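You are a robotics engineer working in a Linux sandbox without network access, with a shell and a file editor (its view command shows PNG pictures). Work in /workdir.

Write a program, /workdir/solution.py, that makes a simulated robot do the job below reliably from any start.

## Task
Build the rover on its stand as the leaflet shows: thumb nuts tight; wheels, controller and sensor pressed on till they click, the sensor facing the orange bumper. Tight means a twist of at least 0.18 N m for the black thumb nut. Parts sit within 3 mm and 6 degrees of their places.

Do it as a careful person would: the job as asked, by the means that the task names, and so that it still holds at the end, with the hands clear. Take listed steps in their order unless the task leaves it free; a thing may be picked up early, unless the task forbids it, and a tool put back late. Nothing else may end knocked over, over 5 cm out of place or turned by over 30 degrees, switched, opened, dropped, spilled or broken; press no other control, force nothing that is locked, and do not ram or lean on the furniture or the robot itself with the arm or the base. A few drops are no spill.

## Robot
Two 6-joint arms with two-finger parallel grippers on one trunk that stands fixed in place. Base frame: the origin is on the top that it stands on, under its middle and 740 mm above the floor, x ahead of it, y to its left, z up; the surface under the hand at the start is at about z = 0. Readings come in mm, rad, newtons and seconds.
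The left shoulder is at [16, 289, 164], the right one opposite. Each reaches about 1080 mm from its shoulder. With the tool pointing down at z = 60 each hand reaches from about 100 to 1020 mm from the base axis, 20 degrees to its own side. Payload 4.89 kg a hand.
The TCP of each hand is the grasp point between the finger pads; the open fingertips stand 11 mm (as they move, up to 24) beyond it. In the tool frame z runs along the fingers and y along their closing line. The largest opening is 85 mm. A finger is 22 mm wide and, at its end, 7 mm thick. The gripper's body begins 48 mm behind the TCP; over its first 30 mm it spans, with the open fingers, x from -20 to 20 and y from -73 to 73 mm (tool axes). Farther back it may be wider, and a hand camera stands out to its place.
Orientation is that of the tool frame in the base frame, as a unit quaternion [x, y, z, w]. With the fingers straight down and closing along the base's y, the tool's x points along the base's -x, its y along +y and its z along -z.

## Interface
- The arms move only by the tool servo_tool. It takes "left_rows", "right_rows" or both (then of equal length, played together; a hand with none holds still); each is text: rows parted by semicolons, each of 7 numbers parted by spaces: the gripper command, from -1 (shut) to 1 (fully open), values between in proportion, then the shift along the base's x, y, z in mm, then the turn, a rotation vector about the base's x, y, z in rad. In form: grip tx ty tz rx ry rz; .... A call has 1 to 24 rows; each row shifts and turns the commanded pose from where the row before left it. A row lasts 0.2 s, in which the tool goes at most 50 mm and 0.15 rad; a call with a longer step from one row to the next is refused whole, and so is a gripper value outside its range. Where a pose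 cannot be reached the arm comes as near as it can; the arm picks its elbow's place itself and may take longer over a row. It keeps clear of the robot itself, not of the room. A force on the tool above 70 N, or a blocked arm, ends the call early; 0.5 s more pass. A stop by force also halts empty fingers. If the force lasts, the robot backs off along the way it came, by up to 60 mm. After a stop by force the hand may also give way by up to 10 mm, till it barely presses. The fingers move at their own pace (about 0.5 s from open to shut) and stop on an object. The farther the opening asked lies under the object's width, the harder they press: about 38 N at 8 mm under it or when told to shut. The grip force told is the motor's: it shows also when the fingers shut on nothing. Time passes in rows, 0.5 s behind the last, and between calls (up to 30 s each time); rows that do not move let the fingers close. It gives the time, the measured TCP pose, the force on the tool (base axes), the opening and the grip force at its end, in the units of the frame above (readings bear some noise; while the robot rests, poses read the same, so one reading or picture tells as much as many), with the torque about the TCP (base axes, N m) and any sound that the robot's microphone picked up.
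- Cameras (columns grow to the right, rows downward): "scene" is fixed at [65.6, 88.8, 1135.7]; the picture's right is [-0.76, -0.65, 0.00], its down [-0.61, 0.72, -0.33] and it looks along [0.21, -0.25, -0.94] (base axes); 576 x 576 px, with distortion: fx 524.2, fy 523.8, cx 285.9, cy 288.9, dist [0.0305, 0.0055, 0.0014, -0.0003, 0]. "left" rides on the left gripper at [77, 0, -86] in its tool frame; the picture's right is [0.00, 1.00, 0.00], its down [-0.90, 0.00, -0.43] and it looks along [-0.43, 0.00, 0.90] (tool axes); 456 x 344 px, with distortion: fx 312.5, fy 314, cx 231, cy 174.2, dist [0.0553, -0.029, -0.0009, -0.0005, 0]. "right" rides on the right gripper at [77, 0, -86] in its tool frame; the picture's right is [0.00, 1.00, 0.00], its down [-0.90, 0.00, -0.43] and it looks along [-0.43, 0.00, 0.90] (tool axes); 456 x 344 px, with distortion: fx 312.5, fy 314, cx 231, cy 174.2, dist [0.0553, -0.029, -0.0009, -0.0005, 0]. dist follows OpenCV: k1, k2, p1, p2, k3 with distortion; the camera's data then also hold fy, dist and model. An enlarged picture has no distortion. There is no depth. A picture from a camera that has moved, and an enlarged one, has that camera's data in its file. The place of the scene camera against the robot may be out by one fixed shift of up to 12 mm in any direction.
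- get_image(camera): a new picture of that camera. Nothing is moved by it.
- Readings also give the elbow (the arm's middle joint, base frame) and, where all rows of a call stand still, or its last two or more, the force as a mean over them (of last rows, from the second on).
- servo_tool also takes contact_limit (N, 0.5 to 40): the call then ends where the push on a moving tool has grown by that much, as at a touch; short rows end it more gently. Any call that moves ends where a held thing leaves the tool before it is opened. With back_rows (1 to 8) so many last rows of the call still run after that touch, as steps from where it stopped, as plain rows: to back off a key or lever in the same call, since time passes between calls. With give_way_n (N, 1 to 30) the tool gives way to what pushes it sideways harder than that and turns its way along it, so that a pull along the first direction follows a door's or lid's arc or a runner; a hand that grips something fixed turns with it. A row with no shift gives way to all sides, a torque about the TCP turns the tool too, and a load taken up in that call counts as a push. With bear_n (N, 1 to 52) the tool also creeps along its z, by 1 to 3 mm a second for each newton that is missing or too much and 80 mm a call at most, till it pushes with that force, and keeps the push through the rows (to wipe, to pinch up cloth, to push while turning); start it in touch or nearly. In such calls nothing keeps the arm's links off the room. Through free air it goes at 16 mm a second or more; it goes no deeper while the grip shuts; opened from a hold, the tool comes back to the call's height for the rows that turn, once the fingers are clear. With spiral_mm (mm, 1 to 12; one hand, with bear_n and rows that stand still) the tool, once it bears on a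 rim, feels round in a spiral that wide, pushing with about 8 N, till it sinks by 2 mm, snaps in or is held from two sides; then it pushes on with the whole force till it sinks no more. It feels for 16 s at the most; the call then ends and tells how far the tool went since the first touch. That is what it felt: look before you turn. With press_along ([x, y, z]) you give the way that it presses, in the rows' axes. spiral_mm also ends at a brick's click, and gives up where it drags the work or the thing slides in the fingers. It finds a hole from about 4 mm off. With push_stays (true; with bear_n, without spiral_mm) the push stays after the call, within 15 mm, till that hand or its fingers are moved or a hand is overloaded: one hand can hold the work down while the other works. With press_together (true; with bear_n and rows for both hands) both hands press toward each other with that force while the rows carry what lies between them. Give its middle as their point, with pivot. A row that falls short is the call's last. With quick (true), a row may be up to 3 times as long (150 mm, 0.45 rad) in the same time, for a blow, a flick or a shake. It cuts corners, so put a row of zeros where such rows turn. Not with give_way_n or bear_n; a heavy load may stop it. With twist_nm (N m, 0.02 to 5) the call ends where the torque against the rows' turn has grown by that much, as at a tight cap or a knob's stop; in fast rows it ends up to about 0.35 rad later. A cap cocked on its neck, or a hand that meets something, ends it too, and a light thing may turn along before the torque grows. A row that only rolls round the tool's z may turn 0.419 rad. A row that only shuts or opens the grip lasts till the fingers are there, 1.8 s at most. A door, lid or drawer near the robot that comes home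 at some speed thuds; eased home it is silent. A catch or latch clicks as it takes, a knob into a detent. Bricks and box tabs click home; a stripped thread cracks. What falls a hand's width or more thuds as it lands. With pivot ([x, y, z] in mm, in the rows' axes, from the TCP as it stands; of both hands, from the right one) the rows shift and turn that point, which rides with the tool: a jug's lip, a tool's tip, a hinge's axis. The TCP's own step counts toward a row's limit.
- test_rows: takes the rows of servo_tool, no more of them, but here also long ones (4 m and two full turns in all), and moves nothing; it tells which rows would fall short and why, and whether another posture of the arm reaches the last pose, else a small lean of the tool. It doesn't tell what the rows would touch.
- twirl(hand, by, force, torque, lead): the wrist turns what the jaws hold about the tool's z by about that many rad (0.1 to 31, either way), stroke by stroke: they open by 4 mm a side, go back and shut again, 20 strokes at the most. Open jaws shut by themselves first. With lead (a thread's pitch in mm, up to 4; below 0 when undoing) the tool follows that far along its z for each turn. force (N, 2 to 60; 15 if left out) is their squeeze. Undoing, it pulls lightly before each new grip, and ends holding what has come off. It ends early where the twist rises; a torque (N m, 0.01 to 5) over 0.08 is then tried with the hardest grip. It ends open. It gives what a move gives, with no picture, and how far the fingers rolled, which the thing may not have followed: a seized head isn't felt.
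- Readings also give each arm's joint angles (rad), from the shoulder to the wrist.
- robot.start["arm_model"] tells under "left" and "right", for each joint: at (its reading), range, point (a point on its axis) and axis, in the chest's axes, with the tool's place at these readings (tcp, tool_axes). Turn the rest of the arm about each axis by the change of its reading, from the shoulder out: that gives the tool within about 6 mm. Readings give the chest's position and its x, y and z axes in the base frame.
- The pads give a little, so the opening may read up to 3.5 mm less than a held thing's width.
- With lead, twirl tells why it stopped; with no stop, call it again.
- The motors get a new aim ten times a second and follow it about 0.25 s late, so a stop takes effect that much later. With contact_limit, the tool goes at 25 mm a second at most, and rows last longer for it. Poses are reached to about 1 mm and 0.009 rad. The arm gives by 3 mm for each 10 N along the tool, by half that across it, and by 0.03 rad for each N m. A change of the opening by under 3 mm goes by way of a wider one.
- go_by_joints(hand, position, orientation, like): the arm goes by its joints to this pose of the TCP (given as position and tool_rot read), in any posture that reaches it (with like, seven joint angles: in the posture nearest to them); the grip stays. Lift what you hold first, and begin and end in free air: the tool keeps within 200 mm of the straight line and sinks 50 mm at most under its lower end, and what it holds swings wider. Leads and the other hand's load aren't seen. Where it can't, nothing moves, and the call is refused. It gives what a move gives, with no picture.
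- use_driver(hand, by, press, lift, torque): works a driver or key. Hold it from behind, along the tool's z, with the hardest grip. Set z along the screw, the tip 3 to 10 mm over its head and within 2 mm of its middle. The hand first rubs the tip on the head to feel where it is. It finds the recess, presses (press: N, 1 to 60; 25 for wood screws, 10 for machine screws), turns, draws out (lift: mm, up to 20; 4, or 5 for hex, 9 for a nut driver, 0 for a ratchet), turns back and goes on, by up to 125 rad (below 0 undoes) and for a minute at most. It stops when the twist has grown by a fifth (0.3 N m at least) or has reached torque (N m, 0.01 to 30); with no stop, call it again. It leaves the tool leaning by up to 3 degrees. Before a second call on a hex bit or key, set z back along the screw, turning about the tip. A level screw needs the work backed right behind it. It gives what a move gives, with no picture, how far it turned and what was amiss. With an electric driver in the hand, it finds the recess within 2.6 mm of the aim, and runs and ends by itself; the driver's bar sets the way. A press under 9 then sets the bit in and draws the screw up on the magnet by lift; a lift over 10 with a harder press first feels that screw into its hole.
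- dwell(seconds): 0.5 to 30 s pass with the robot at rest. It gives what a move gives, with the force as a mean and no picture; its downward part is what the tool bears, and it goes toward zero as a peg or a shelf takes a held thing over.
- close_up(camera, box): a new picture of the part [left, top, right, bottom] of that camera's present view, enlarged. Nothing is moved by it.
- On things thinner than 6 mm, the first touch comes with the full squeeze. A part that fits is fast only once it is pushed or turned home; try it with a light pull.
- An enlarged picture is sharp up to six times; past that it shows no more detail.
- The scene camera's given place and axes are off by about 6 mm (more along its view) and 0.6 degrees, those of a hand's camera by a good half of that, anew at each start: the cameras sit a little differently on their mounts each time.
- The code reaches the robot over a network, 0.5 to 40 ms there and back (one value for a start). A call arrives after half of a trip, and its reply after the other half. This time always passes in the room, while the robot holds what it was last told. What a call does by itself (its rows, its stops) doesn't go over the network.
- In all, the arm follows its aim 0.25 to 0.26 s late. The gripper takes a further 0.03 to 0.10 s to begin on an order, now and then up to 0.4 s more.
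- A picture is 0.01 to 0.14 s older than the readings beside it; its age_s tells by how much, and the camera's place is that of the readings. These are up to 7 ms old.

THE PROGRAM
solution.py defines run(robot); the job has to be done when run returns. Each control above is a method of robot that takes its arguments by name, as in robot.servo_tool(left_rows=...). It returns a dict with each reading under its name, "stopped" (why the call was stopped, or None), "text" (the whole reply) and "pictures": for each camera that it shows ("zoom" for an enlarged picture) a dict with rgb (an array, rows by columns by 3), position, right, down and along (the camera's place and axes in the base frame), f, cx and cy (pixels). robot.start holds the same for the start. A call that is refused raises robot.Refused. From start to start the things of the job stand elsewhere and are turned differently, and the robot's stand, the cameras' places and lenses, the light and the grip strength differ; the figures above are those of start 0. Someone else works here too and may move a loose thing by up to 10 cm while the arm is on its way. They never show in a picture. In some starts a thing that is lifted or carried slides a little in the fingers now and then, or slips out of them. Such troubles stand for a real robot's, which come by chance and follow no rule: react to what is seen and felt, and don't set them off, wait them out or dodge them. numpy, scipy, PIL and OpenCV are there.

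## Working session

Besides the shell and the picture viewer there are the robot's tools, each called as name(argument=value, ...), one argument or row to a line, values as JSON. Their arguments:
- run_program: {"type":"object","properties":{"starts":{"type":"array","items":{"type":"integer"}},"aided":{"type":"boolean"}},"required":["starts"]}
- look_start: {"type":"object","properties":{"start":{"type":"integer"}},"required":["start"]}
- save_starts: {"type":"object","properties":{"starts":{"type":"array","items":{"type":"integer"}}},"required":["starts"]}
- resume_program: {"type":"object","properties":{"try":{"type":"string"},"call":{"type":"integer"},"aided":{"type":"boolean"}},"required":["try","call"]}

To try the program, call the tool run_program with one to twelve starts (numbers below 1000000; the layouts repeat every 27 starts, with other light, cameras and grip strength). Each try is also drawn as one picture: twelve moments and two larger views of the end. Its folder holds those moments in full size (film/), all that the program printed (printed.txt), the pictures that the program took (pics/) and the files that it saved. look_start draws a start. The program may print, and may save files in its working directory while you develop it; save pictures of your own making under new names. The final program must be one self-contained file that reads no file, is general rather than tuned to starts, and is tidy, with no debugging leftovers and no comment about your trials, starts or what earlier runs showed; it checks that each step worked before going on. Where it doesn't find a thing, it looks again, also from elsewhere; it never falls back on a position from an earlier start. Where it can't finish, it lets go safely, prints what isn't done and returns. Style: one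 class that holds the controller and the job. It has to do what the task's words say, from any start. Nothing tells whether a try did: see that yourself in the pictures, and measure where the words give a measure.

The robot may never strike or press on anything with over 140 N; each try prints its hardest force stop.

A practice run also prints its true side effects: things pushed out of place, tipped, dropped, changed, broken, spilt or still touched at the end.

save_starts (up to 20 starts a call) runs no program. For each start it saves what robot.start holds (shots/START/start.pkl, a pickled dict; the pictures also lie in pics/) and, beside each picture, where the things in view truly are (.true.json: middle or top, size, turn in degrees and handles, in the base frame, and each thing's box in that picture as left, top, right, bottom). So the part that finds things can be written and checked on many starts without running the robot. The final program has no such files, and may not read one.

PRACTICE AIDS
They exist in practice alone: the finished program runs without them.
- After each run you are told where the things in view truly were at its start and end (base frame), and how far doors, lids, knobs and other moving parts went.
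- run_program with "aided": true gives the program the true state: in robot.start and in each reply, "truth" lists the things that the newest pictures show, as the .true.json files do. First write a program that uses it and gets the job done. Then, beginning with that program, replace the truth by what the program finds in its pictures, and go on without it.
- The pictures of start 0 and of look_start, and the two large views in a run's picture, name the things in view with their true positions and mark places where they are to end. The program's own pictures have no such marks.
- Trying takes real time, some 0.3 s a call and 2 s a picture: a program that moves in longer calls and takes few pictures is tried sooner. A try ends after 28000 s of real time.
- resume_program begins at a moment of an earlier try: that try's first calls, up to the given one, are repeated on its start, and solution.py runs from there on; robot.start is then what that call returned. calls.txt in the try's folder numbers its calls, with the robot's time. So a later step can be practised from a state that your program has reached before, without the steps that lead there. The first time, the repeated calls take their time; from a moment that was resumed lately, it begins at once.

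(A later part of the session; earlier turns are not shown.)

```bash
cd /workdir && sed -n 278,342p src/d_ctrl.py
```

```text
    def solids(self, without=None):
        """Everything known on the table."""
        return self.kit(without=without) + self.racks

    def heights(self, least):
        """A map of how high the known things stand."""
        tops = np.full(GROUND.shape[:2], least)
        if self.chassis is not None:
            spots = skin(self.solids(), 5)
            np.maximum.at(tops, cells(spots), spots[:, 2])
        return tops

    def map_skyline(self):
        """Notes how high the middle of an arm's joint has to stay over each place."""
        offsets = np.arange(-JOINT_RADIUS, JOINT_RADIUS + 1, CELL)
        squares = JOINT_RADIUS ** 2 - offsets ** 2 - offsets[:, None] ** 2
        tops = np.maximum(self.heights(10.0), BIN_HEIGHT * (self.clutter > 0))
        self.skyline = ndimage.grey_dilation(tops, footprint=squares >= 0, structure=np.sqrt(squares.clip(0)))

    def pose_of(self, part):
        return part.pose if part.seat is None else self.chassis @ part.seat.where

    def picture(self, hand, points=None, margin=12.0):
        """A picture by the hand's camera, enlarged round the given points; None if they are out of view."""
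        frame = FULL_FRAME
        if points is not None:
            whole = View(hand, None, self.aim[hand] @ CAMERA_MOUNT, 313.0, 231.0, 174.0, None, None)
            pixels = project(whole, points).clip(0, FULL_FRAME[2:])
            low, high = pixels.min(0), pixels.max(0)
            if (high - low).min() < 2:
                return None
            border = margin * whole.f / length(points.mean(0) - whole.camera[:3, 3]) + 4
            half = np.minimum(max(((high - low) / 2 + border) / (4, 3)).clip(10) * np.array([4, 3]), (228, 172))
            middle = ((low + high) / 2).clip(half, FULL_FRAME[2:] - half)
            frame = np.r_[middle - half, middle + half]
        shot = self.robot.close_up(camera=hand, box=[int(value) for value in frame])["pictures"]["zoom"]
        camera = np.eye(4)
        camera[:3, :3] = Rotation.from_matrix(np.array([shot["right"], shot["down"], shot["along"]]).T).as_matrix()
        camera[:3, 3] = shot["position"]
        tool = camera @ inverse(CAMERA_MOUNT)
        if hand in self.adrift:
            self.aim[hand] = tool
            self.adrift.discard(hand)
        rgb = np.asarray(shot["rgb"], np.float32)
        red, green, blue = rgb.reshape(-1, 3).T
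        mat = (green > 1.04 * red) & (green < 1.6 * red) & (green > 1.06 * blue) & (green > 40)
        if points is None and (mat.mean() > 0.25 or not self.mat_colours[hand]):
            self.mat_colours[hand].append(np.median(rgb.reshape(-1, 3)[mat], 0) if mat.any() else MAT_COLOUR)
        rgb = rgb * (MAT_COLOUR / np.median(self.mat_colours[hand], 0)).astype(np.float32)
        blockers = placed(fingers(self.reading[f"{hand}_opening"]), tool)
        return View(hand, rgb, camera @ self.correction[hand], shot["f"], shot["cx"] - 0.5, shot["cy"] - 0.5,
                    tool, blockers)

    def true_pose(self, hand):
        """The tool's pose as the camera's data give it, which is finer than the reading."""
        return self.picture(hand, carry(self.aim[hand], [(-9, -9, 20), (9, 9, 20)])).tool

    def among_things(self, view, without=None):
        """The view with all that is known to stand in the way."""
        return view._replace(blockers=view.blockers + self.bulk(SURE, without))

    def find_chassis(self, view):
        """The chassis' pose in a view, or None."""
        postures = [pose(PLATE_HEIGHT * Z, yaw * Z) for yaw in range(0, 360, 10)]
```

```bash
cd /workdir && sed -n 1,300p src/e_job.py
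```

```text
    # ------------------------------------------------------------ planning

    def crowding(self, tool, width, solids, gaps):
        """A cost for how near the hand comes to things, and the widest of the finger gaps that fits."""
        if carry(tool, hand_points(width))[:, 2].min() < 1.0:
            return np.inf, 0
        for rank, gap in enumerate(gaps):
            points = carry(tool, hand_points(min(width + gap, OPEN)))
            room = min(distance_to(points, solids), 6)
            if room > (2.0 if gap != gaps[-1] else 0.9):
                return 0.7 * rank + (6 - room) ** 2 / 10 + self.intrusion(points) / 8, min(width + gap, OPEN)
        return np.inf, 0

    @staticmethod
    def falls(holds, tools):
        """How far over the mat a part must be let go to keep the fingers off it, and a cost for that."""
        falls = np.maximum(1.5 - lowest_point(holds, tools), 0)
        return falls, np.where(falls < 7, 0.5 * falls, np.inf)

    def plans(self, part, holds, targets, way, tries=16):
        """Yields ways to take a part by one of the holds to one of the targets (pose, cost), the best first.

        A plan that the caller marks as refused at its "pick" or "place" end makes similar ones dearer.
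        """
        holds = [hold for hold in holds if -(part.pose @ hold.tool)[2, 2] > 0.45]
        if not holds or not targets:
            return
        names, solids = list(HANDS), self.solids(without=part)
        tools = np.array([hold.tool for hold in holds])
        picks, places = part.pose @ tools, np.array([target for target, _ in targets]) @ tools[:, None]
        costs = np.array([self.strain(hand, picks)[:, None] + self.strain(hand, places) + 0.3 * (hand in self.parked)
                          for hand in names])
        costs += np.array([hold.cost for hold in holds])[:, None] + [cost for _, cost in targets]
        falls, fall_costs = self.falls(holds, places)
        places[..., 2, 3] += falls
        costs += fall_costs
        for hand, tool in self.failed_grips:
            costs[names.index(hand)] += 3.0 * alike(picks, tool)[:, None]
        known = {}

        def crowding(tool, width, gaps):
            key = (np.round(tool * 100).astype(int).tobytes(), gaps)
            if key not in known:
                known[key] = self.crowding(tool, width, solids, gaps)
            return known[key]

        for _ in range(tries):
            best, least = SimpleNamespace(cost=np.inf), costs.min(2)
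            for h, k in zip(*np.unravel_index(least.argsort(axis=None), least.shape)):
                if least[h, k] >= best.cost or len(known) > 8000:
                    break
                at_pick, opening = crowding(picks[k], holds[k].width, (14, 6))
                for t in costs[h, k].argsort():
                    if costs[h, k, t] + at_pick >= best.cost:
                        break
                    at_place, release = crowding(places[k, t], holds[k].width, (8, 4))
                    if costs[h, k, t] + at_pick + at_place < best.cost:
                        best = SimpleNamespace(
                            cost=costs[h, k, t] + at_pick + at_place, hand=names[h], part=part, hold=tools[k],
                            grip=inverse(tools[k]), width=holds[k].width, opening=opening, release=release,
                            target=targets[t][0], fall=falls[k, t], way=way, refused=None, begun=False)
            if best.cost == np.inf:
                return
            yield best
            ends = picks[:, None] if best.refused == "pick" else places
            bad = (part.pose if best.refused == "pick" else best.target) @ best.hold
            costs[names.index(best.hand)] += np.where(alike(ends, bad, 8, 8), np.inf, 0.3 + 4.0 * alike(ends, bad))

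    def first_reachable(self, plans):
        """The first plan that the arm can carry out, or None."""
        for plan in plans:
            hand, pick, place = plan.hand, plan.part.pose @ plan.hold, shifted(plan.target @ plan.hold, plan.fall * Z)
            self.make_way(hand)
            lookout, raised = backed(pick, LOOK_BACK), shifted(pick, 10 * Z)
            there = self.route(hand, self.aim[hand], lookout) + [pick] * 6 + [raised]
            if not self.reachable(hand, there):
                plan.refused = "pick"
            elif any(self.reachable(hand, there[::3] + route + [place] * 6 + [backed(place, 50)])
                     for route in self.carrying_routes(plan, raised, shifted(place, -15 * plan.way))):
                return plan
            else:
                plan.refused = "place"
        return None

    def carrying_routes(self, plan, start, end):
        """Yields a route over bare mat and then a direct one."""
        for direct in (False, True):
            yield self.route(plan.hand, start, end, carry(plan.grip, SKINS[plan.part.kind]), direct)

    def way_out(self, plan, tool):
        """The sideways shift that frees a held part from under an overhang, so that it can be lifted."""
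        points = np.r_[carry(plan.part.pose, SKINS[plan.part.kind]), carry(tool, hand_points(plan.width))]
        solids = self.solids(without=plan.part)
        needed = min(1.0, distance_to(points + 3 * Z, solids) - 0.3)

        def room(shift):
            stops = [shift / 2 + 3 * Z] + [shift + rise * Z for rise in range(3, 70, 6)]
            return min(distance_to(points + stop, solids) for stop in stops)

        shifts = [0 * Z] + [size * heading(a) for size in (8, 16, 28, 45) for a in range(0, 360, 45)]
        return next((shift for shift in shifts if room(shift) >= needed), 0 * Z)

    def free_spots(self, part):
        """A few places on the mat, with their costs, where a part can be laid down and gripped again."""
        taken = (self.clutter > 0) | ~self.ground_seen
        taken[cells(skin(self.solids(without=part), 5))] = True
        taken |= distance(placed([box((0, 0, -PLATE_HEIGHT), (220, 190, 9))], self.chassis)[0], GROUND) < 0
        room = ndimage.distance_transform_edt(~taken) * CELL - length(SKINS[part.kind][:, :2]).max()
        reach = np.min([length(GROUND - base) for base in self.bases.values()], 0)
        cost = (np.maximum(0, 45 - room) / 6 + np.maximum(0, 330 - reach) / 15
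                + np.maximum(0, 200 - GROUND[..., 0]) / 15 + length((GROUND - part.pose[:3, 3])[..., :2]) / 400)
        cost[room < 8] = np.inf
        spots = []
        while len(spots) < 4 and np.isfinite(cost.min()):
            best = np.unravel_index(cost.argmin(), cost.shape)
            spots.append((GROUND[best], cost[best]))
            cost[length(GROUND - GROUND[best]) < 80] = np.inf
        return spots

    def plan_regrasp(self, part):
        """A plan that lays a part down in the open, in a pose from which it is easily brought to its seat."""
        kind, spots = part.kind, self.free_spots(part)
        if not spots:
            return None
        lying, costs = map(np.array, zip(*((shifted(resting(kind, up, yaw), spot), cost) for spot, cost in spots
                                           for up in STABLE_UPS[kind] for yaw in range(0, 360, 30))))
        costs += sum(6.0 * alike(lying, earlier) for earlier in self.laid + [part.pose])
        holds = [hold for hold in grasps(kind) if abs(hold.tool[:3, 1]).max() > 0.999]
        tools = lying @ np.array([hold.tool for hold in holds])[:, None]
        falls, fall_costs = self.falls(holds, tools)
        strains = np.array([self.strain(hand, tools) for hand in HANDS])
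        taking = np.where(falls < 0.5, strains, np.inf) + np.array([hold.cost for hold in holds])[:, None] + 4
        to_go = np.array([0.0 if self.off_upright(kind, where[2, :3]) < 1 else 40.0 for where in lying])
        for _ in range(2):
            leaving = (strains + fall_costs + costs + to_go).min(2, keepdims=True)
            to_go = np.minimum(to_go, (taking + leaving).min((0, 1)))
        targets = list(zip(lying, costs + to_go))
        return (self.first_reachable(self.plans(part, grasps(kind), targets, -Z))
                or self.first_reachable(self.plans(part, grasps(kind, spare=True), targets, -Z)))

    def off_upright(self, kind, up):
        """How far a part with this axis pointing up has to be tipped to go into the next seat of its kind."""
        seat = next(seat for seat in self.seats if seat.kind == kind and seat.part is None)
        return angle(1, max(up @ target[2, :3] for target in same_poses(kind, seat.where)))

    def loose(self, kind):
        return [part for part in self.parts if part.kind == kind and part.seat is None]

    def begun(self, part, seat):
        """If a loose part stands in line with the seat and has entered it: its gap, and its pose when home."""
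        way = self.chassis[:3, :3] @ seat.way
        homes = same_poses(seat.kind, self.chassis @ seat.where)
        home = min(homes, key=lambda each: length(turn_between(each, part.pose)))
        if KINDS[seat.kind].round:
            home = without_spin(home, part.pose)
        offset = (home - part.pose)[:3, 3]
        in_line = length(np.cross(offset, way)) < 2.5 and length(turn_between(home, part.pose)) < 5
        return (offset @ way, home) if in_line and offset @ way < seat.entry + 2 else None

    def plan_mounting(self, seat, parts):
        """A plan that takes one of the parts straight to the seat, or None."""
        targets = [(target, 0.0) for target in same_poses(seat.kind, self.chassis @ seat.where)]
        holds = [hold for hold in grasps(seat.kind) if seat.kind != "nut" or hold.tool[2, 2] < -0.999]
        way = self.chassis[:3, :3] @ seat.way
        for part in parts:
            if self.begun(part, seat):
                plan = self.first_reachable(self.plans(part, holds, [(self.begun(part, seat)[1], 0.0)], way))
                if plan:
                    plan.begun = True
                return plan
        options = [next(self.plans(part, holds, targets, way), None) for part in parts]
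        for option in sorted(filter(None, options), key=lambda plan: plan.cost):
            plan = self.first_reachable(self.plans(option.part, holds, targets, way))
            if plan:
                return plan
        return None

    def plan_clearing(self, parts):
        """A plan that lays one of the parts down in the open, or else one that lies close to them."""
        def nearness(other):
            return min(length(other.pose[:3, 3] - part.pose[:3, 3]) for part in parts)

        neighbours = [other for other in self.parts if other.seat is None and 0 < nearness(other) < 120]
        parts = sorted(parts, key=lambda part: self.off_upright(part.kind, part.pose[2, :3]))
        for part in parts + sorted(neighbours, key=nearness):
            threaded = part.kind == "nut" and any(self.begun(part, seat) for seat in self.seats if seat.kind == "nut")
            plan = None if threaded else self.plan_regrasp(part)
            if plan:
                return plan
        return None

    def in_the_way(self, seat):
        """The loose parts that lie on the chassis, or that would hinder the seat's wheel."""
        where, way = self.chassis @ seat.where, self.chassis[:3, :3] @ seat.way
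        space = [solid for out in (0, 12) if seat.kind == "wheel"
                 for solid in placed(SHAPES[seat.kind], shifted(where, -out * way))]
        return [part for part in self.parts if part.seat is None and (
            part.pose[2, 3] > PLATE_HEIGHT and length(part.pose[:2, 3] - self.chassis[:2, 3]) < 125
            or any(distance_to(carry(part.pose, SKINS[part.kind]) + rise * Z, space) < 7.9 for rise in (0, 15, 30)))]

    # ------------------------------------------------------------ handling parts

    def sight(self, hand, part):
        """Measures a loose part anew; tells whether it still lies about where it did."""
        view = self.picture(hand, carry(part.pose, SKINS[part.kind]))
        if view is None:
            return False
        view = self.among_things(view, part)
        fit = max((fit_pose([view], SHAPES[part.kind], part.pose, (4, 4, 0.1, 0.1, 0.1, 4), reaches)
                   for reaches in ((5, 3, 1.5, 0.8), (2, 1.5, 0.8))), key=quality)
        if KINDS[part.kind].round:
            fit = fit._replace(pose=without_spin(fit.pose, part.pose))
        fit = likeliest([view], part.kind, fit)
        self.trace("sight", view, part.kind, fit, part.pose)
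        if fit.agreement < 0.62 or fit.shown < 0.25:
            return False
        part.pose = fit.pose
        return True

    def lose(self, hand, part, near):
        """Gives a part up as lost, takes the hand out of the way and looks for the part again."""
        print(f"A {part.kind} is not where it should be; looking for it.")
        self.held = None
        self.forget(part)
        self.lost.append((part.kind, near))
        self.move(hand, shifted(self.aim[hand], 50 * Z), 15)
        self.find_lost()

    def dropped(self, plan):
        """Whether the part has left the fingers."""
        return (abs(self.reading[f"{plan.hand}_opening"] - plan.width + 1) > 3
                or "left the tool" in str(self.reading["stopped"]))

    def holds(self, plan):
        """Whether the hand still holds the part; if not, the part is looked for."""
        if self.dropped(plan):
            self.lose(plan.hand, plan.part, carry(self.aim[plan.hand], plan.grip[:3, 3]))
            return False
        return True

    def pick(self, plan):
        """Grips the plan's part; tells whether the hand then holds it."""
        hand, part, planned = plan.hand, plan.part, plan.part.pose
        self.opening[hand] = OPEN
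        if not self.travel(hand, backed(planned @ plan.hold, LOOK_BACK)):
            self.failed_grips.append((hand, planned @ plan.hold))
            return False
        self.rest()
        if not self.sight(hand, part):
            self.failed_grips.append((hand, planned @ plan.hold))
            self.lose(hand, part, planned[:3, 3])
            return False
        tool = part.pose @ plan.hold
        cost, self.opening[hand] = self.crowding(tool, plan.width, self.solids(without=part), (14, 6))
        if cost == np.inf or length(turn_between(planned, part.pose)) > 10:
            self.opening[hand] = OPEN
            return False
        near, opening = backed(tool, 45), self.opening[hand]
        gripped = (self.follow(hand, self.line(hand, self.aim[hand], near, 15) + [near])
                   and self.move(hand, tool, 5, contact_limit=8))
        if gripped:
            tool = self.settle(hand, tool, tool[:3, 2], 1.2)
            self.set_fingers(hand, max(plan.width - 12, 0))
            gripped = not self.dropped(plan)
        if not gripped:
            self.failed_grips.append((hand, tool))
            self.set_fingers(hand, opening)
            self.withdraw(hand, 50)
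            self.lose(hand, part, part.pose[:3, 3])
            return False
        grip = inverse(tool) @ part.pose
        plan.grip = shifted(grip, (inverse(plan.hold) - grip)[1, 3] * Y)
        self.held = part
        return plan.begun or self.lift(plan, tool)

    def lift(self, plan, tool):
        """Gently frees a gripped part from where it lies; tells whether the hand then holds it."""
        hand, shift = plan.hand, self.way_out(plan, tool)
        for step in ([3 * Z, shift] if shift.any() else []) + [10 * Z]:
            self.move(hand, shifted(self.aim[hand], step), 4, contact_limit=6)
        return self.holds(plan)

    def withdraw(self, hand, by):
        self.move(hand, backed(self.aim[hand], by), 15)

    def release(self, plan):
        self.set_fingers(plan.hand, plan.release)
        self.held = None
        self.withdraw(plan.hand, 70)

    def settle(self, hand, goal, way, tolerance):
        """Nudges the tool till it truly stands on the line along way through the goal; gives its pose."""
        for attempt in range(4):
            tool = self.true_pose(hand)
            miss, twist = goal[:3, 3] - tool[:3, 3], turn_between(tool, goal)
            on_line = length(np.cross(miss, way)) < tolerance + 0.1 * attempt
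            if attempt == 3 or length(miss) > 8 or (on_line and length(miss) < 1.2 and length(twist) < 0.3):
                return tool
            gain = 1.0 if length(miss) > 1.5 else 0.6
```

```bash
cd /workdir && sed -n 300,580p src/e_job.py
```

```text
            gain = 1.0 if length(miss) > 1.5 else 0.6
            self.move(hand, shifted(turned(self.aim[hand], twist * (length(twist) > 0.2)), gain * miss))
            self.rest()

    def check_chassis(self, hand):
        """Measures the chassis anew, as it has some play on its stand."""
        view = self.picture(hand)
        if self.held is not None:
            view = view._replace(blockers=view.blockers + placed(SHAPES[self.held.kind], self.held.pose))
        shape = CHASSIS + [solid for part in self.parts if part.seat is not None
                           for solid in placed(SHAPES[part.kind], part.seat.where)]
        self.chassis = self.chassis_by_hand[hand]
        fit = fit_pose([view], shape, self.chassis, (0.3, 0.3, 0.02, 0.01, 0.01, 0.1), (2, 1.2, 0.8))
        self.trace("chassis", view, shape, fit, self.chassis)
        if fit.agreement > 0.5:
            self.chassis = turned(fit.pose, swing(fit.pose[:3, 2], Z))

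    def check_grip(self, plan):
        """Measures how the part sits in the fingers, where it may have slid; tells whether that is sure."""
        kind = plan.part.kind
        view = self.among_things(self.picture(plan.hand, carry(self.aim[plan.hand] @ plan.grip, SKINS[kind]), 8))
        guess, tool_axes = view.tool @ plan.grip, view.tool[:3, :3]
        fit = fit_pose([view], SHAPES[kind], guess, (0.3, 0.4, 0.1, 0.1, 0.3, 0.3), (1.5, 1, 0.8), tool_axes)
        for shift, turn in product((0 * Z, 3 * Z, 4 * X, -4 * X), (0, -7, 7)):
            if fit.agreement > 0.85:
                break
            start = view.tool @ pose(shift + 12 * Z, turn * Y) @ pose(-12 * Z) @ plan.grip
            rival = fit_pose([view], SHAPES[kind], start, (3, 0.4, 3, 0.2, 6, 0.3), (4, 2.5, 1.5, 1, 0.8), tool_axes)
            if rival.agreement > fit.agreement + 0.08 and rival.shown > 0.7 * fit.shown:
                fit = rival
        self.trace("grip", view, kind, fit, guess)
        if fit.agreement < 0.55 or length(turn_between(fit.pose, likeliest([view], kind, fit).pose)) > 45:
            return False
        plan.part.pose, plan.grip = fit.pose, inverse(view.tool) @ fit.pose
        return True

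    def bring(self, plan, target):
        """Carries the held part to a pose; tells whether it got there."""
        hand, end = plan.hand, target @ inverse(plan.grip)
        for _ in range(2):
            route = next((route for route in self.carrying_routes(plan, self.aim[hand], end)
                          if self.reachable(hand, route)), None)
            arrived = route is not None and self.follow(hand, route)
            self.rest()
            if not self.holds(plan):
                return False
            if arrived:
                return True
        return False

    def lay_down(self, plan, target):
        """Sets the held part down on the mat; tells whether the hand is then empty."""
        hand = plan.hand
        if not self.bring(plan, shifted(target, (14 + plan.fall) * Z)):
            return self.held is None
        sure = self.check_grip(plan)
        above = shifted(target, (6 + plan.fall) * Z) @ inverse(plan.grip)
        if self.move(hand, above, 4, contact_limit=6):
            self.move(hand, shifted(above, -7.5 * Z), 2, contact_limit=5)
        self.release(plan)
        plan.part.pose = target
        self.laid = self.laid[-3:] + [target]
        if not sure:
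            self.lose(hand, plan.part, target[:3, 3])
        return True

    def put_back(self, plan):
        """Lays the held part down on the mat, so that it can be gripped anew."""
        kind, hand, now = plan.part.kind, plan.hand, self.aim[plan.hand] @ plan.grip
        up = max(STABLE_UPS[kind], key=lambda axis: axis @ now[2, :3])
        upright = turned(now, swing(now[:3, :3] @ up, Z))
        upright[:3, 3] = resting(kind, up)[:3, 3]
        targets = [(shifted(turned(upright, yaw * Z), spot), cost + abs(yaw) / 90)
                   for spot, cost in self.free_spots(plan.part) for yaw in range(-90, 91, 45)]
        targets.sort(key=lambda each: each[1] + self.strain(hand, each[0] @ inverse(plan.grip)))
        if not any(self.lay_down(plan, target) for target, _ in targets[:8]):
            self.let_go(hand)
            self.lose(hand, plan.part, self.aim[hand][:3, 3])

    def let_go(self, hand):
        """Lowers what the hand holds till it touches something, and opens the fingers."""
        self.move(hand, shifted(self.aim[hand], -self.aim[hand][2, 3] * Z), 5, contact_limit=5)
        self.set_fingers(hand, min(self.reading[f"{hand}_opening"] + 8, OPEN))
        self.held = None
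        self.withdraw(hand, 70)

    # ------------------------------------------------------------ mounting parts

    def mount(self, plan, seat):
        """Takes the held part to its seat and fastens it there; tells whether it then sits right."""
        hand = plan.hand
        if seat.kind == "nut" and not plan.begun:
            plan.target = turned(plan.target, (100 - self.roll(hand, plan.target @ plan.hold)) * Z)
        where = inverse(self.chassis) @ plan.target
        if not plan.begun and not self.bring(plan, shifted(plan.target, -(seat.entry + 10) * plan.way)):
            self.failed_grips.append((hand, plan.part.pose @ plan.hold))
            return False
        for attempt in range(3):
            if attempt or not plan.begun:
                if not self.check_grip(plan):
                    break
                self.check_chassis(hand)
                plan.target = self.chassis @ where
                ready = shifted(plan.target, -(seat.entry + 2.5) * plan.way) @ inverse(plan.grip)
                self.move(hand, ready, 4)
                self.rest()
                self.settle(hand, ready, plan.way, 0.45)
            if not self.holds(plan):
                return False
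            if seat.kind == "nut":
                if plan.begun or self.start_nut(plan, seat, attempt > 0):
                    return self.finish(plan, seat, self.screw_on(plan, seat))
            elif self.click_on(plan) if seat.kind in CLICK_FORCES else self.set_in(plan, seat):
                return self.finish(plan, seat, True)
            if not self.holds(plan):
                return False
            self.ease(plan)
            if not self.advance(plan, self.gap(plan) - seat.entry - 10, 2, contact_limit=4):
                return self.holds(plan) and self.finish(plan, seat, self.gap(plan) < 2.5)
        return False

    def gap(self, plan):
        """How far the held part still is from its target."""
        return (plan.target @ inverse(plan.grip) - self.read_pose(plan.hand))[:3, 3] @ plan.way

    def push(self, plan):
        """The force with which the hand presses along the plan's way."""
        return -np.dot(self.reading[f"{plan.hand}_force"], plan.way)

    def advance(self, plan, by, step, **options):
        return self.move(plan.hand, shifted(self.aim[plan.hand], by * plan.way), step, **options)

    def ease(self, plan):
        """Takes the push off the part."""
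        if self.push(plan) > 2.5:
            self.advance(plan, (1 - self.push(plan)) / ARM_STIFFNESS, 2)

    def feel_in(self, plan, force):
        """Lets the held part feel round for its way in."""
        self.follow(plan.hand, [self.aim[plan.hand]], bear_n=force, spiral_mm=4, press_along=list(plan.way))
        self.lose_track(plan.hand)
        self.trace_state(plan, "spiral")

    def fit_in(self, plan, beyond, force):
        """Moves the held part into its seat, feeling for the way if it lands on a rim."""
        for _ in range(2):
            if self.gap(plan) > 2.5 - beyond and not self.dropped(plan):
                if self.advance(plan, self.gap(plan) + beyond, force / 4, contact_limit=force) or self.gap(plan) < 2.5:
                    break
        self.trace_state(plan, "in")
        if self.gap(plan) > 2.5 and not self.dropped(plan):
            self.feel_in(plan, max(force, 8))

    def set_in(self, plan, seat):
        """Sets the held part into its seat; tells whether it got well past the rim."""
        self.fit_in(plan, 3, 12)
        return self.gap(plan) < min(seat.entry / 2, 5) and not self.dropped(plan)

    def click_on(self, plan):
        """Presses the held part on, a little harder each time, till it is heard to click."""
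        self.sounds = []
        self.fit_in(plan, 0, 6)
        for _ in range(14):
            if any("snap" in sound or "click" in sound for sound in self.sounds):
                return True
            if self.dropped(plan) or abs(self.gap(plan)) > 4 or self.push(plan) > CLICK_FORCES[plan.part.kind]:
                break
            self.advance(plan, 0.8, 1)
            self.trace_state(plan, "push")
        return False

    def start_nut(self, plan, seat, feel):
        """Sets the held thumb nut on its stud and gives it half a turn; tells whether it stays in line."""
        hand, stud = plan.hand, plan.target[:3, 3]
        self.advance(plan, self.gap(plan) - seat.entry, 1.5, contact_limit=8)
        self.trace_state(plan, "touch")
        self.follow(hand, [self.aim[hand]], bear_n=5)
        if feel:
            self.feel_in(plan, 8)
            stud = carry(self.true_pose(hand), plan.grip[:3, 3])
        self.trace_state(plan, "bear")
        turns = [pose(stud, 8.4 * row * plan.way) @ pose(-stud) @ self.aim[hand] for row in range(1, 25)]
        self.follow(hand, turns, bear_n=5, twist_nm=0.15)
        self.lose_track(hand)
        miss = carry(self.true_pose(hand), plan.grip[:3, 3]) - plan.target[:3, 3]
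        self.trace_state(plan, "started %s" % miss)
        return length(np.cross(miss, plan.way)) < 2.5 and not self.dropped(plan)

    def screw_on(self, plan, seat):
        """Turns a started thumb nut till it is tight; tells whether it was then far enough down."""
        hand, gap = plan.hand, np.clip(self.gap(plan), 0, seat.entry)
        self.set_fingers(hand, plan.release)
        square = turned(self.true_pose(hand), swing(self.aim[hand][:3, 2], plan.way))
        square[:3, 3] = (plan.target @ plan.hold)[:3, 3] - gap * plan.way
        self.move(hand, square, 3)
        self.settle(hand, square, plan.way, 0.5)
        for twist in (NUT_TWISTS[0],) * 3 + (NUT_TWISTS[1],):
            self.take(self.robot.twirl(hand=hand, by=31, lead=THREAD_PITCH, torque=twist))
            self.lose_track(hand)
            gap -= THREAD_PITCH * self.reading["fingers rolled"] / (2 * np.pi)
            self.trace_state(plan, "twirl %s" % self.reading["fingers rolled"])
            if self.reading["stopped"]:
                return "torque asked" in self.reading["stopped"] and gap < 2
        return False

    def finish(self, plan, seat, fast):
        """Lets go of a part and checks by eye that it sits in its place."""
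        hand, part = plan.hand, plan.part
        self.ease(plan)
        self.release(plan)
        self.set_fingers(hand, OPEN)
        where = self.chassis @ seat.where
        view = self.among_things(self.picture(hand, carry(where, SKINS[seat.kind])), part)
        fit = fit_pose([view], SHAPES[seat.kind], where, (1, 1, 0.5, 1, 1, 1))
        self.trace("seat", view, seat.kind, fit, where)
        if not fast or fit.agreement < 0.66 or length(fit.pose[:3, 3] - where[:3, 3]) > 2.5:
            self.lose(hand, part, where[:3, 3])
            part = next((each for each in self.loose(seat.kind) if self.begun(each, seat)), None)
            if not fast or part is None or self.begun(part, seat)[0] > 2:
                return False
        part.seat, part.quality, seat.part = seat, MOUNTED, part
        return True

    def fill(self, seat):
        """Gets a part into the seat, turning it over or clearing others away if need be; tells whether that worked."""
        for _ in range(16):
            if not self.loose(seat.kind) and not self.search(seat.kind):
                return False
            self.find_lost()
            self.map_skyline()
            parts = ([part for part in self.loose(seat.kind) if self.begun(part, seat)]
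                     or self.in_the_way(seat) or self.loose(seat.kind))
            plan = self.plan_mounting(seat, [part for part in parts if part.kind == seat.kind])
            if plan:
                if self.pick(plan) and self.mount(plan, seat):
                    return True
            else:
                plan = self.plan_clearing(parts)
                if plan is None:
                    return False
                if self.pick(plan):
                    self.lay_down(plan, plan.target)
            if self.held is not None:
                self.put_back(plan)
        return False

    # ------------------------------------------------------------ the job

    def build(self):
        """Does the leaflet's steps in their order, as far as they work."""
        if not self.survey():
            print("The chassis could not be found and measured.")
            return
        for seat in self.seats:
            if not self.fill(seat):
                return

    def run(self):
        """Builds the rover, takes the hands clear and reports what is left undone."""
        try:
            self.build()
        except Exception as error:
            print(f"The work was stopped by {error!r}.")
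        try:
            for hand in sorted(set(HANDS) - self.parked):
                if self.held is not None:
                    self.let_go(hand)
                self.park(hand)
        except self.robot.Refused as refusal:
            print(f"The hands could not be taken clear: {refusal}")
        undone = [seat.name for seat in self.seats if seat.part is None]
        print(f"Not done: {', '.join(undone)}." if undone else "The rover is built.")

    def trace(self, *a):
        pass

    trace_locate = trace_state = trace


def run(robot):
    RoverBuilder(robot).run()
```

```bash
cd /workdir && cp solution.py drv.py && cat drv.py && ls runs | tail -20 && R=$(ls -d runs/024_start84*) && grep -n "fall\|fell\|short" $R/calls.txt | head -30; tail -30 $R/printed.txt | cut -c1-300
```

```text
import sys
sys.path.insert(0,'/workdir')
from dev import *
def run(robot):
    b=Dev2(robot); b.DROP=0.10
    try:
        ok=b.survey(); b.save('survey')
        for k,seat in enumerate(b.seats):
            if not b.fill(seat): b.save('fail'); return
            if k in(8,9,13,17): b.save('seat%d'%k)
            if k==13: b.retest()
    except Exception:
        import traceback; traceback.print_exc(file=sys.stdout); b.save('fail')
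    finally:
        for h in HANDS: b.park(h)
        print('cpu',time.process_time()); print('\n'*3000)
023_start54
023_start56
023_start57
023_start58
023_start59
023_start60
023_start61
023_start62
023_start64
023_start65
023_start66
023_start67
024_start81
024_start83
024_start84
024_start86
024_start87
024_start89
024_start92
024_start94
```

```bash
cd /workdir && cat dev.py; cat src/c_vision.py
```

```text
from dv import *
from rover import *
import time, os
class Dev(RoverBuilder):
    count=0
    def log(s,*a): print('[%.0f]'%s.reading['time_s'],*a,flush=True)
    def snap(s,view,items,text):
        s.count+=1; cv2.imwrite('o%03d.jpg'%s.count,overlay(view,items,1,'%d %s'%(s.count,text))); return s.count
    def trace(s,tag,view,kind,fit,guess):
        n=s.snap(view,[(SHAPES[kind] if isinstance(kind,str) else kind,fit.pose)],tag)
        A=view.tool[:3,:3] if tag=='grip' else np.eye(3)
        if tag=='grip': pickle.dump((view._replace(rgb=view.rgb.astype(np.float16)),kind,guess,fit),open('grip%d.pkl'%n,'wb'))
        s.log(' ',tag,'o%d'%n,'a%.2f s%.2f'%(fit.agreement,fit.shown),(fit.pose[:3,3]-guess[:3,3])@A,turn_between(guess,fit.pose)@A)
    def trace_miss(s,goal,tool): pass
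    def trace_locate(s,views,kind,fit):
        n=[s.snap(v,[(SHAPES[kind],fit.pose)],'locate') for v in views]; s.log('  locate',kind,'o%d'%n[0],show(fit.pose),'up',fit.pose[2,:3],'a%.2f s%.2f %d'%fit[1:])
        pickle.dump((views,kind,fit),open('loc%d.pkl'%n[0],'wb'))
    def search(s,kind,near=None):
        s.log('SEARCH',kind,near)
        if s.reading['time_s']>3600: raise RuntimeError('too long')
        return super().search(kind,near)
    def fill(s,seat):
        r=super().fill(seat); s.log('DONE' if r else 'FAILED',seat.name); return r
    def weigh(s,hand,kind,point,floor):
        r=super().weigh(hand,kind,point,floor); s.log('  weigh',kind,point.round(),round(floor),'%.2f'%r[0]); return r
    def add_part(s,kind,fit):
        if fit.pose is not None: s.log('  found',kind,fit.pose[:3,3].round(1),round(quality(fit),2))
        super().add_part(kind,fit)
    def calibrate(s,h):
        r=super().calibrate(h); s.log('cal',h,r,show(s.correction[h]),show(s.chassis)); return r
    def first_reachable(s,plans):
        p=super().first_reachable(plans)
        if p:
            a,b=p.part.pose@p.hold,p.target@p.hold
            s.log('PLAN',p.part.kind,p.hand,'cost %.1f'%p.cost,'from',p.part.pose[:3,3].round(),'lean %.0f %.0f roll %.0f %.0f'%(angle(a[:3,2],-Z),angle(b[:3,2],-Z),s.roll(p.hand,a),s.roll(p.hand,b)),'tcp',p.hold[:3,3].round(1),'w',p.width,p.opening,p.release)
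        return p
    def trace_state(s,plan,tag): s.state(plan.hand,'%s gap %.1f'%(tag,s.gap(plan)))
    def state(s,h,tag=''):
        r=s.reading; s.log('  ',tag,carry(inverse(s.chassis),r[h+'_position']).round(1),'F',r[h+'_force'],'T',r[h+'_torque'],'o',r[h+'_opening'],r[h+'_gripper_force'])
    DROP=0.0
    def bring(s,plan,target):
        s.drop=plan if s.rng.random()<s.DROP else None
        r=super().bring(plan,target); s.drop=None; return r
    def follow(s,hand,poses,**o):
        plan=getattr(s,'drop',None)
        if plan is not None and len(poses)>8:
            s.drop=None; k=int(s.rng.integers(2,len(poses)-2)); ok=super().follow(hand,poses[:k])
            if not ok: return False
            s.opening[hand]=min(plan.width+12,OPEN); s.log('FORCED DROP',plan.part.kind,carry(s.aim[hand],plan.grip[:3,3]).round())
            super().follow(hand,poses[k:k+2]); return False
        return super().follow(hand,poses,**o)
    def save(s,name):
        d={k:v for k,v in s.__dict__.items() if k not in('robot','drop')}; d['reading']={k:v for k,v in s.reading.items() if k not in('pictures','truth')}
        pickle.dump(d,open(name+'.pkl','wb')); s.log('SAVED',name,'call',s.robot.n)
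    def load(s,f):
        s.__dict__.update(pickle.load(open(f,'rb')))
    def __init__(s,robot,state=None):
        s.robot=Counted(robot); s.rng=np.random.default_rng(int(abs(np.sum(robot.start['left_position']+robot.start['left_force']))*100))
        if state: s.load(state)
        else: RoverBuilder.__init__(s,s.robot)
class Counted:
    def __init__(s,r): s.r=r; s.n=0; s.start=r.start; s.Refused=r.Refused
    def __getattr__(s,k):
        f=getattr(s.r,k)
        def g(**a):
            s.n+=1; r=f(**a)
            if k=='test_rows' and 'fall short' in r['text']: print('   test:',[l for l in r['text'].split('\n') if 'fall short' in l][0][:200])
            elif r.get('stopped') and not ('as much as was asked' in r['stopped'] and a.get('contact_limit') not in(8,4)): print('   #%d stop:'%s.n,r['stopped'][:110])
            if k=='servo_tool' and 'short' in r['text']: print('   #%d SHORT:'%s.n,[l for l in r['text'].split('\n') if 'short' in l][0][:200])
            snd=[l for l in r.get('text','').split('\n') if any(w in l.lower() for w in('sound','heard','click','thud'))]
            if snd: print('   #%d'%s.n,snd)
            return r
        return g
class Dev2(Dev):
    def start_nut(s,plan,seat,feel):
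        if not feel and s.rng.random()<0.15:
            off=s.rng.uniform(1.8,3.2)*heading(s.rng.uniform(0,360)); s.log('FORCED OFFSET',off)
            s.move(plan.hand,shifted(s.aim[plan.hand],off))
        return super().start_nut(plan,seat,feel)
    def screw_on(s,plan,seat):
        r=super().screw_on(plan,seat)
        if r: s.__dict__.setdefault('tight',[]).append((plan.hand,plan.target@plan.hold))
        return r
    def retest(s):
        for hand,tool in s.tight[:2]:
            s.make_way(hand); s.travel(hand,backed(tool,70)); s.set_fingers(hand,40); s.move(hand,tool,6,contact_limit=8); s.settle(hand,tool,-Z,.5)
            s.take(s.robot.twirl(hand=hand,by=3,lead=1.0,torque=0.19)); s.lose_track(hand); s.log('RETEST',s.reading['fingers rolled'],s.reading['stopped'])
            s.withdraw(hand,70); s.true_pose(hand)

# ---------------------------------------------------------------- pictures

def project(view, points):
    local = carry(inverse(view.camera), points)
    return local[..., :2] / np.maximum(local[..., 2:], 1e-3) * view.f + (view.cx, view.cy)


def rays(view, pixels):
    flat = (np.asarray(pixels, float) - (view.cx, view.cy)) / view.f
    return unit(np.concatenate([flat, np.ones_like(flat[..., :1])], -1) @ view.camera[:3, :3].T)


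def on_level(view, pixels, height):
    way = rays(view, pixels)
    return view.camera[:3, 3] + way * ((height - view.camera[2, 3]) / way[..., 2:])


def sample(image, pixels):
    """The image's values at a 2-D array of pixels; NaN outside it."""
    return cv2.remap(image.astype(np.float32), pixels.astype(np.float32), None, cv2.INTER_LINEAR,
                     borderMode=cv2.BORDER_CONSTANT, borderValue=(np.nan,) * 4)


def find_edges(view, shape, where, reach):
    """Looks for a shape's outline within reach (mm) of where it should be.

    Gives the outline's points in the shape's frame, for each the plane through the eye in which
    its edge was seen (normal and offset), the number of points in sight and the number of all.
    """
    eye, back = view.camera[:3, 3], inverse(where)
    pixel = length(eye - where[:3, 3]) / view.f
    local, normals, clear = visible_outline(shape, carry(back, eye), max(0.8, 5 * pixel), placed(view.blockers, back))
    local, normals = local[clear], normals[clear]
    if not len(local):
        return local, local, np.zeros(0), 0, len(clear)
    points, normals = carry(where, local), normals @ where[:3, :3].T
    spots = project(view, points)
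    across = unit(project(view, points + normals) - spots)
    span = max(2.0, reach / pixel)
    steps = np.arange(-span - 3, span + 3.01, 0.5)
    profiles = sample(view.rgb, spots[:, None] + steps[:, None] * across[:, None])
    inside = np.isfinite(profiles).all((1, 2))
    profiles = np.nan_to_num(profiles)
    slope = length(ndimage.gaussian_filter1d(profiles, 1.6, axis=1, order=1))
    peaks = (slope >= np.roll(slope, 1, 1)) & (slope >= np.roll(slope, -1, 1)) & (abs(steps) < span)
    merit = peaks * slope / (ndimage.gaussian_filter1d(profiles.mean(2), 4, axis=1) + 20)
    merit *= np.exp(-0.5 * (steps / span) ** 2)
    rows, best = np.arange(len(spots)), np.clip(merit.argmax(1), 1, len(steps) - 2)
    before, at, after = (slope[rows, best + k] for k in (-1, 0, 1))
    offset = steps[best] + np.clip(0.25 * (before - after) / np.minimum(before - 2 * at + after, -1e-9), -1, 1)
    edges = spots + offset[:, None] * across
    planes = unit(np.cross(rays(view, edges + across[:, ::-1] * (-1, 1)), rays(view, edges)))
    found = inside & (merit[rows, best] > 0.02)
    return local[found], planes[found], planes[found] @ eye, int(inside.sum()), len(clear)


def fit_pose(views, shape, guess, slack, reaches=(3, 2, 1.2, 0.8), slack_axes=np.eye(3)):
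    """Fits a pose to the edges in the views; tells what share of the outline is in sight and agrees.

    slack says how far the pose may leave the guess: three shifts (mm) and three turns (degrees).
    """
    change, where = np.zeros(6), guess
    for reach in reaches:
        found = [find_edges(view, shape, where, reach) for view in views]
        local, planes, offsets = (np.concatenate([each[k] for each in found]) for k in range(3))
        if len(local) < 8:
            return Fit(guess)
        for _ in range(4):
            points = carry(where, local)
            misfit = (points * planes).sum(1) - offsets
            weights = 1 / (1 + (4 * misfit / reach) ** 2) / (0.3 * reach) ** 2 * min(1, 100 / len(local))
            lever = np.radians(np.cross(points - where[:3, 3], planes))
            slopes = np.c_[planes @ slack_axes, lever @ slack_axes]
            stiffness = 1 / np.square(slack)
            change -= np.linalg.solve(slopes.T * weights @ slopes + np.diag(stiffness),
                                      slopes.T @ (weights * misfit) + stiffness * change)
            where = shifted(turned(guess, slack_axes @ change[3:]), slack_axes @ change[:3])
    pixel = max(length(view.camera[:3, 3] - where[:3, 3]) / view.f for view in views)
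    in_sight, total = (sum(each[k] for each in found) for k in (3, 4))
    agreeing = (abs(misfit) < max(0.45, 0.7 * pixel)).sum()
    return Fit(where, agreeing / in_sight, in_sight / total, 2 * agreeing - in_sight)


def fit_camera(views, guesses):
    """Finds how a hand's camera truly sits on its mount from several views of the chassis.

    guesses hold the chassis' pose as each view alone shows it. Gives the correction of the
    camera's pose, the chassis' pose and the median misfit of the edges.
    """
    def unpack(values):
        return pose(values[:3], values[3:6]), shifted(turned(level, values[9] * Z), values[6:9])

    def misfits(values):
        correction, chassis = unpack(values)
        each = [(carry(inverse(view.camera @ correction) @ chassis, local) * planes).sum(1)
                for view, (local, planes) in zip(views, found)]
        return np.concatenate(each + [0.02 * values])

    level = turned(guesses[0], swing(guesses[0][:3, 2], Z))
    values, seen, wheres = np.zeros(10), views, guesses
    for reach in (1.5, 2, 1, 0.8):
        found = [find_edges(view, CHASSIS, where, reach) for view, where in zip(seen, wheres)]
        found = [(each[0], each[1] @ view.camera[:3, :3]) for view, each in zip(seen, found)]
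        result = least_squares(misfits, values, loss="soft_l1" if seen is views else "cauchy", f_scale=reach / 4)
        values = result.x
        correction, chassis = unpack(values)
        seen, wheres = [view._replace(camera=view.camera @ correction) for view in views], [chassis] * len(views)
    return correction, chassis, np.median(abs(result.fun))


def tones(rgb):
    logs = np.log(rgb + 8)
    return np.stack([logs[..., 0] - logs[..., 1], logs[..., 2] - logs[..., 1], logs.mean(-1)], -1)


def likeness(tone, paint):
    """How well each pixel fits a paint, from 0 to 1."""
    low, high = np.reshape(PAINTS[paint][:6], (3, 2)).T
    excess = np.maximum(np.maximum(low - tone, tone - high), 0) / (0.06, 0.06, 0.15)
    return np.nan_to_num(np.exp(-(excess ** 2).sum(-1)))


def pixel_grid(columns, rows):
    return np.stack(np.meshgrid(columns, rows), -1).astype(float)


def cover(view, solids):
    """The mask of the pixels that the solids take up."""
    mask = np.zeros(view.rgb.shape[:2], np.uint8)
    for solid in solids:
        points = skin([solid], solid.half[0] / 1.5 if solid.round else 2 * solid.half.max())
        points = points[(points - view.camera[:3, 3]) @ view.camera[:3, 2] > 5]
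        if len(points) > 2:
            cv2.fillConvexPoly(mask, cv2.convexHull(project(view, points).clip(-9999, 9999).astype(np.int32)), 1)
    return cv2.dilate(mask, np.ones((5, 5), np.uint8)) > 0


def spot_marks(view, kind, hidden):
    """The pixels at which a patch of the kind's paints and size stands out, the clearest first."""
    tone = tones(cv2.blur(view.rgb, (2, 2)))
    patch = np.max([likeness(tone, paint) for paint in KINDS[kind].marks], 0) * ~hidden
    size = KINDS[kind].radius * view.f / length(on_level(view, (view.cx, view.cy), 20) - view.camera[:3, 3])
    response = cv2.GaussianBlur(patch, (0, 0), 0.7 * size) - cv2.GaussianBlur(patch, (0, 0), 1.4 * size)
    peaks = (response == ndimage.maximum_filter(response, int(3 * size) + 1)) & (response > 0.07)
    return np.argwhere(peaks)[np.argsort(-response[peaks])][:, ::-1]


def resting(kind, up, yaw=0.0, floor=0.0):
    """The pose of a part that lies at the origin with the given axis pointing up."""
    turn = pose(turn=yaw * Z) @ pose(turn=swing(up, Z))
    return shifted(turn, (floor - carry(turn, SKINS[kind])[:, 2].min()) * Z)


def levelled(kind, where):
    """The pose made exact if the part lies nearly flat."""
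    if KINDS[kind].round and abs(where[2, 2]) < 0.9:
        where = where @ pose(turn=np.degrees(np.arctan2(where[2, 1], where[2, 0])) * Z)
    for up in STABLE_UPS[kind]:
        if angle(where[2, :3], up) < 3:
            where, sunk = turned(where, swing(where[:3, :3] @ up, Z)), resting(kind, up)[2, 3] - where[2, 3]
            return shifted(where, sunk * (abs(sunk) < 2) * Z)
    return where


def match(view, kind, pixel, postures, reach):
    """Tries postures of a part within reach (mm) of a pixel against the picture's colours.

    Gives for each of them its evidence, the share that this is of a full fit, and its best pose.
    """
    shape = [solid for solid in SHAPES[kind] if solid.paint and solid.half[:2].max() > 2.5]
    eye, radius = view.camera[:3, 3], length(SKINS[kind]).max()
    scale = view.f / ((on_level(view, pixel, postures[0][2, 3]) - eye) @ view.camera[:3, 2])
    stride, inner = 1.2 * radius * scale / 20, np.arange(-20, 21)
    margin = int(reach * scale / stride) + 1
    outer = np.arange(-20 - margin, 21 + margin)
    field = pixel + stride * pixel_grid(outer, outer)
    tone = tones(sample(cv2.GaussianBlur(view.rgb, (0, 0), max(0.4, 0.3 * stride)), field))
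    behind, depth = paints_met(view.blockers, eye, rays(view, field))
    known = sum(likeness(tone, paint) * (behind == paint) for paint in PAINTS if paint in behind)
    in_front = length(on_level(view, field, postures[0][2, 3]) - eye) - depth
    seen = np.isfinite(tone[..., 0]) & (in_front < np.where(behind == "None", 0, 0.5 * radius))
    mat, evidence = likeness(tone, "mat"), {}
    for paint in {solid.paint for solid in shape}:
        fit = likeness(tone, paint)
        gain = PAINTS[paint][6] * ((2 - known) * fit - 1) - mat * (1 - fit)
        evidence[paint] = (seen * np.where(in_front > 0, gain.clip(0), gain)).astype(np.float32)
    sight = rays(view, pixel + stride * pixel_grid(inner, inner))
    results = []
    for posture in postures:
        where = shifted(posture, on_level(view, pixel, posture[2, 3]) * (1, 1, 0))
        shown = paints_met(placed(shape, where), eye, sight)[0]
        total = sum(cv2.matchTemplate(evidence[paint], (shown == paint).astype(np.float32), cv2.TM_CCORR)
                    for paint in evidence)
        full = sum(PAINTS[paint][6] * (shown == paint).sum() for paint in evidence)
        best = np.array(np.unravel_index(total.argmax(), total.shape)[::-1]) - margin
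        spot = on_level(view, pixel + stride * best, posture[2, 3])
        results.append(Match(total.max(), total.max() / full, shifted(posture, spot * (1, 1, 0))))
    return results


def best_matches(view, kind, pixel, postures, reach):
    return sorted(match(view, kind, pixel, postures, reach), key=lambda each: -each.evidence)


def quality(fit):
    """How well a part was seen, from 0 to 1."""
    return fit.agreement * min(1.0, fit.shown / 0.6)


def spoke_contrast(view, where):
    """How strongly the side of a wheel that faces the camera shows six spokes."""
    side = np.sign((view.camera[:3, 3] - where[:3, 3]) @ where[:3, 2])
    around = np.arange(0, 360, 5)
    rings = [[radius * heading(a) + 8.7 * side * Z for a in around] for radius in (12, 14.5, 17)]
    shades = np.log(sample(view.rgb[..., 0], project(view, carry(where, rings))) + 8)
    shades = np.ma.masked_invalid(shades).anom().filled(0)
    return abs(shades @ np.exp(6j * np.radians(around))).mean() / len(around)


def lookalikes(views, kind, fit):
    """The fit made anew, and then those of the poses with nearly the same outline."""
    return [fit_pose(views, SHAPES[kind], fit.pose @ pose(turn=turn), (1.5, 1.5, 1.5, 0.5, 0.5, 1))
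            for turn in [0 * Z] + LOOKALIKES.get(kind, [])]


def likeliest(views, kind, fit):
    """The fit, or that of a pose with nearly the same outline if the views speak clearly for it.

    A wheel that shows only edge-on counts as not surely seen.
    """
    if kind == "wheel":
        facing = [unit(view.camera[:3, 3] - fit.pose[:3, 3]) @ fit.pose[:3, 2] for view in views]
        best = np.argmax(np.abs(facing))
        if abs(facing[best]) < 0.22:
            return fit._replace(agreement=min(fit.agreement, 0.7))
        wrong = (spoke_contrast(views[best], fit.pose) > 0.2 * abs(facing[best])) != (facing[best] > 0)
        return fit._replace(pose=fit.pose @ pose(turn=180 * wrong * X))
    own, *rivals = lookalikes(views, kind, fit)
    to_beat = 1.08 * max(fit.support, own.support) + 4
    return max([fit] + [rival for rival in rivals if rival.support > to_beat], key=lambda each: each.support)


def edge_field(view, blur):
    """The direction of the edges round each pixel, as a doubled angle; faint and strong edges count alike."""
    logs = cv2.GaussianBlur(np.log(view.rgb + 8), (0, 0), 1.5)
    field = ((np.gradient(logs, axis=1) + 1j * np.gradient(logs, axis=0)) ** 2).sum(-1)
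    field /= abs(field) + 0.002
    return cv2.GaussianBlur(np.dstack([field.real, field.imag]), (0, 0), blur)


def rank_by_edges(views, kind, turns, point):
    """Each turn of a part with the place near a point where its outline lies best on edges; the best first."""
    places = point + 2.0 * np.array(list(product(range(-7, 8), repeat=3)))
    scores = np.zeros((len(turns), len(places)))
    for view in views:
        eye = view.camera[:3, 3]
        field = edge_field(view, 1.2 * view.f / length(eye - point))
        moves = project(view, places) - project(view, point)
        for score, turn in zip(scores, turns):
            points, normals, _ = visible_outline(placed(SHAPES[kind], shifted(turn, point)), eye, 2.5)
            spots = project(view, points)
            doubled = (unit(project(view, points + normals) - spots) @ (1, 1j)) ** 2
            found = np.nan_to_num(sample(field, spots + moves[:, None]))
            score += (found[..., 0] @ doubled.real + found[..., 1] @ doubled.imag) / np.sqrt(len(points))
    return [(turns[k], places[scores[k].argmax()]) for k in np.argsort(-scores.max(1))]


def locate(views, kind, point):
    """The fits of a part near a point in several views, whichever way it lies; the best supported first."""
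    def judge(turns, centre, reach):
        postures = [shifted(turn, centre[2] * Z) for turn in turns]
        matches = [match(view, kind, project(view, centre), postures, reach) for view in views]
        ranked = sorted(zip(turns, zip(*matches)), key=lambda pair: -sum(each.evidence for each in pair[1]))
        return [(turn, meeting_point([each.pose[:3, 3] for each in found])) for turn, found in ranked]

    def meeting_point(seen):
        eyes = np.array([view.camera[:3, 3] for view in views])
        ways = unit(np.array(seen) - eyes)
        across = np.eye(3) - ways[:, :, None] * ways[:, None]
        return np.linalg.solve(across.sum(0) + 1e-3 * np.eye(3), (across @ eyes[..., None]).sum(0)[:, 0] + 1e-3 * point)

    def apart(a, b):
        return angle(a[:3, 2], b[:3, 2]) if KINDS[kind].round else length(turn_between(a, b))

    def distinct(candidates):
        leads = []
        for turn, centre in candidates:
            if len(leads) < 6 and all(apart(turn, other) > 35 for other, _ in leads):
                leads.append((turn, centre))
        return leads

    def refined(turn, centre, nudges, tilt):
        for size in (14, 7):
            turn, centre = judge([pose(turn=size * np.array(nudge)) @ turn for nudge in nudges], centre, 8)[0]
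        return fit_pose(views, SHAPES[kind], shifted(turn, centre), (4, 4, 4, tilt, tilt, 8), (5, 3, 2, 1.5, 1, 0.8))

    if KINDS[kind].round:
        ups = [np.roll(heading(tilt), 2) for tilt in range(0, 181, 30)]
    else:
        ups = [unit(np.array(up)) for up in product((-1.0, 0, 1), repeat=3) if 0 < np.count_nonzero(up) < 3]
    turns = [pose(turn=yaw * Z) @ pose(turn=swing(up, Z)) for up in ups for yaw in range(0, 360, 20)]
    ranked = judge(turns, point, 30)
    fits = [refined(*lead, list(product((-1, 0, 1), repeat=3)), 8) for lead in distinct(ranked)]
    if KINDS[kind].radius < 15:
        fits += [fit_pose(views, SHAPES[kind], shifted(*lead), (3, 3, 3, 10, 10, 10), (3, 2, 1.5, 1, 0.8))
                 for lead in distinct(rank_by_edges(views, kind, turns, point))]
    for up in STABLE_UPS[kind]:
        fits.append(refined(*next(lead for lead in ranked if lead[0][2, :3] @ up > 0.999), (0 * Z, Z, -Z), 2))
    return sorted(fits, key=lambda fit: -fit.support)
```

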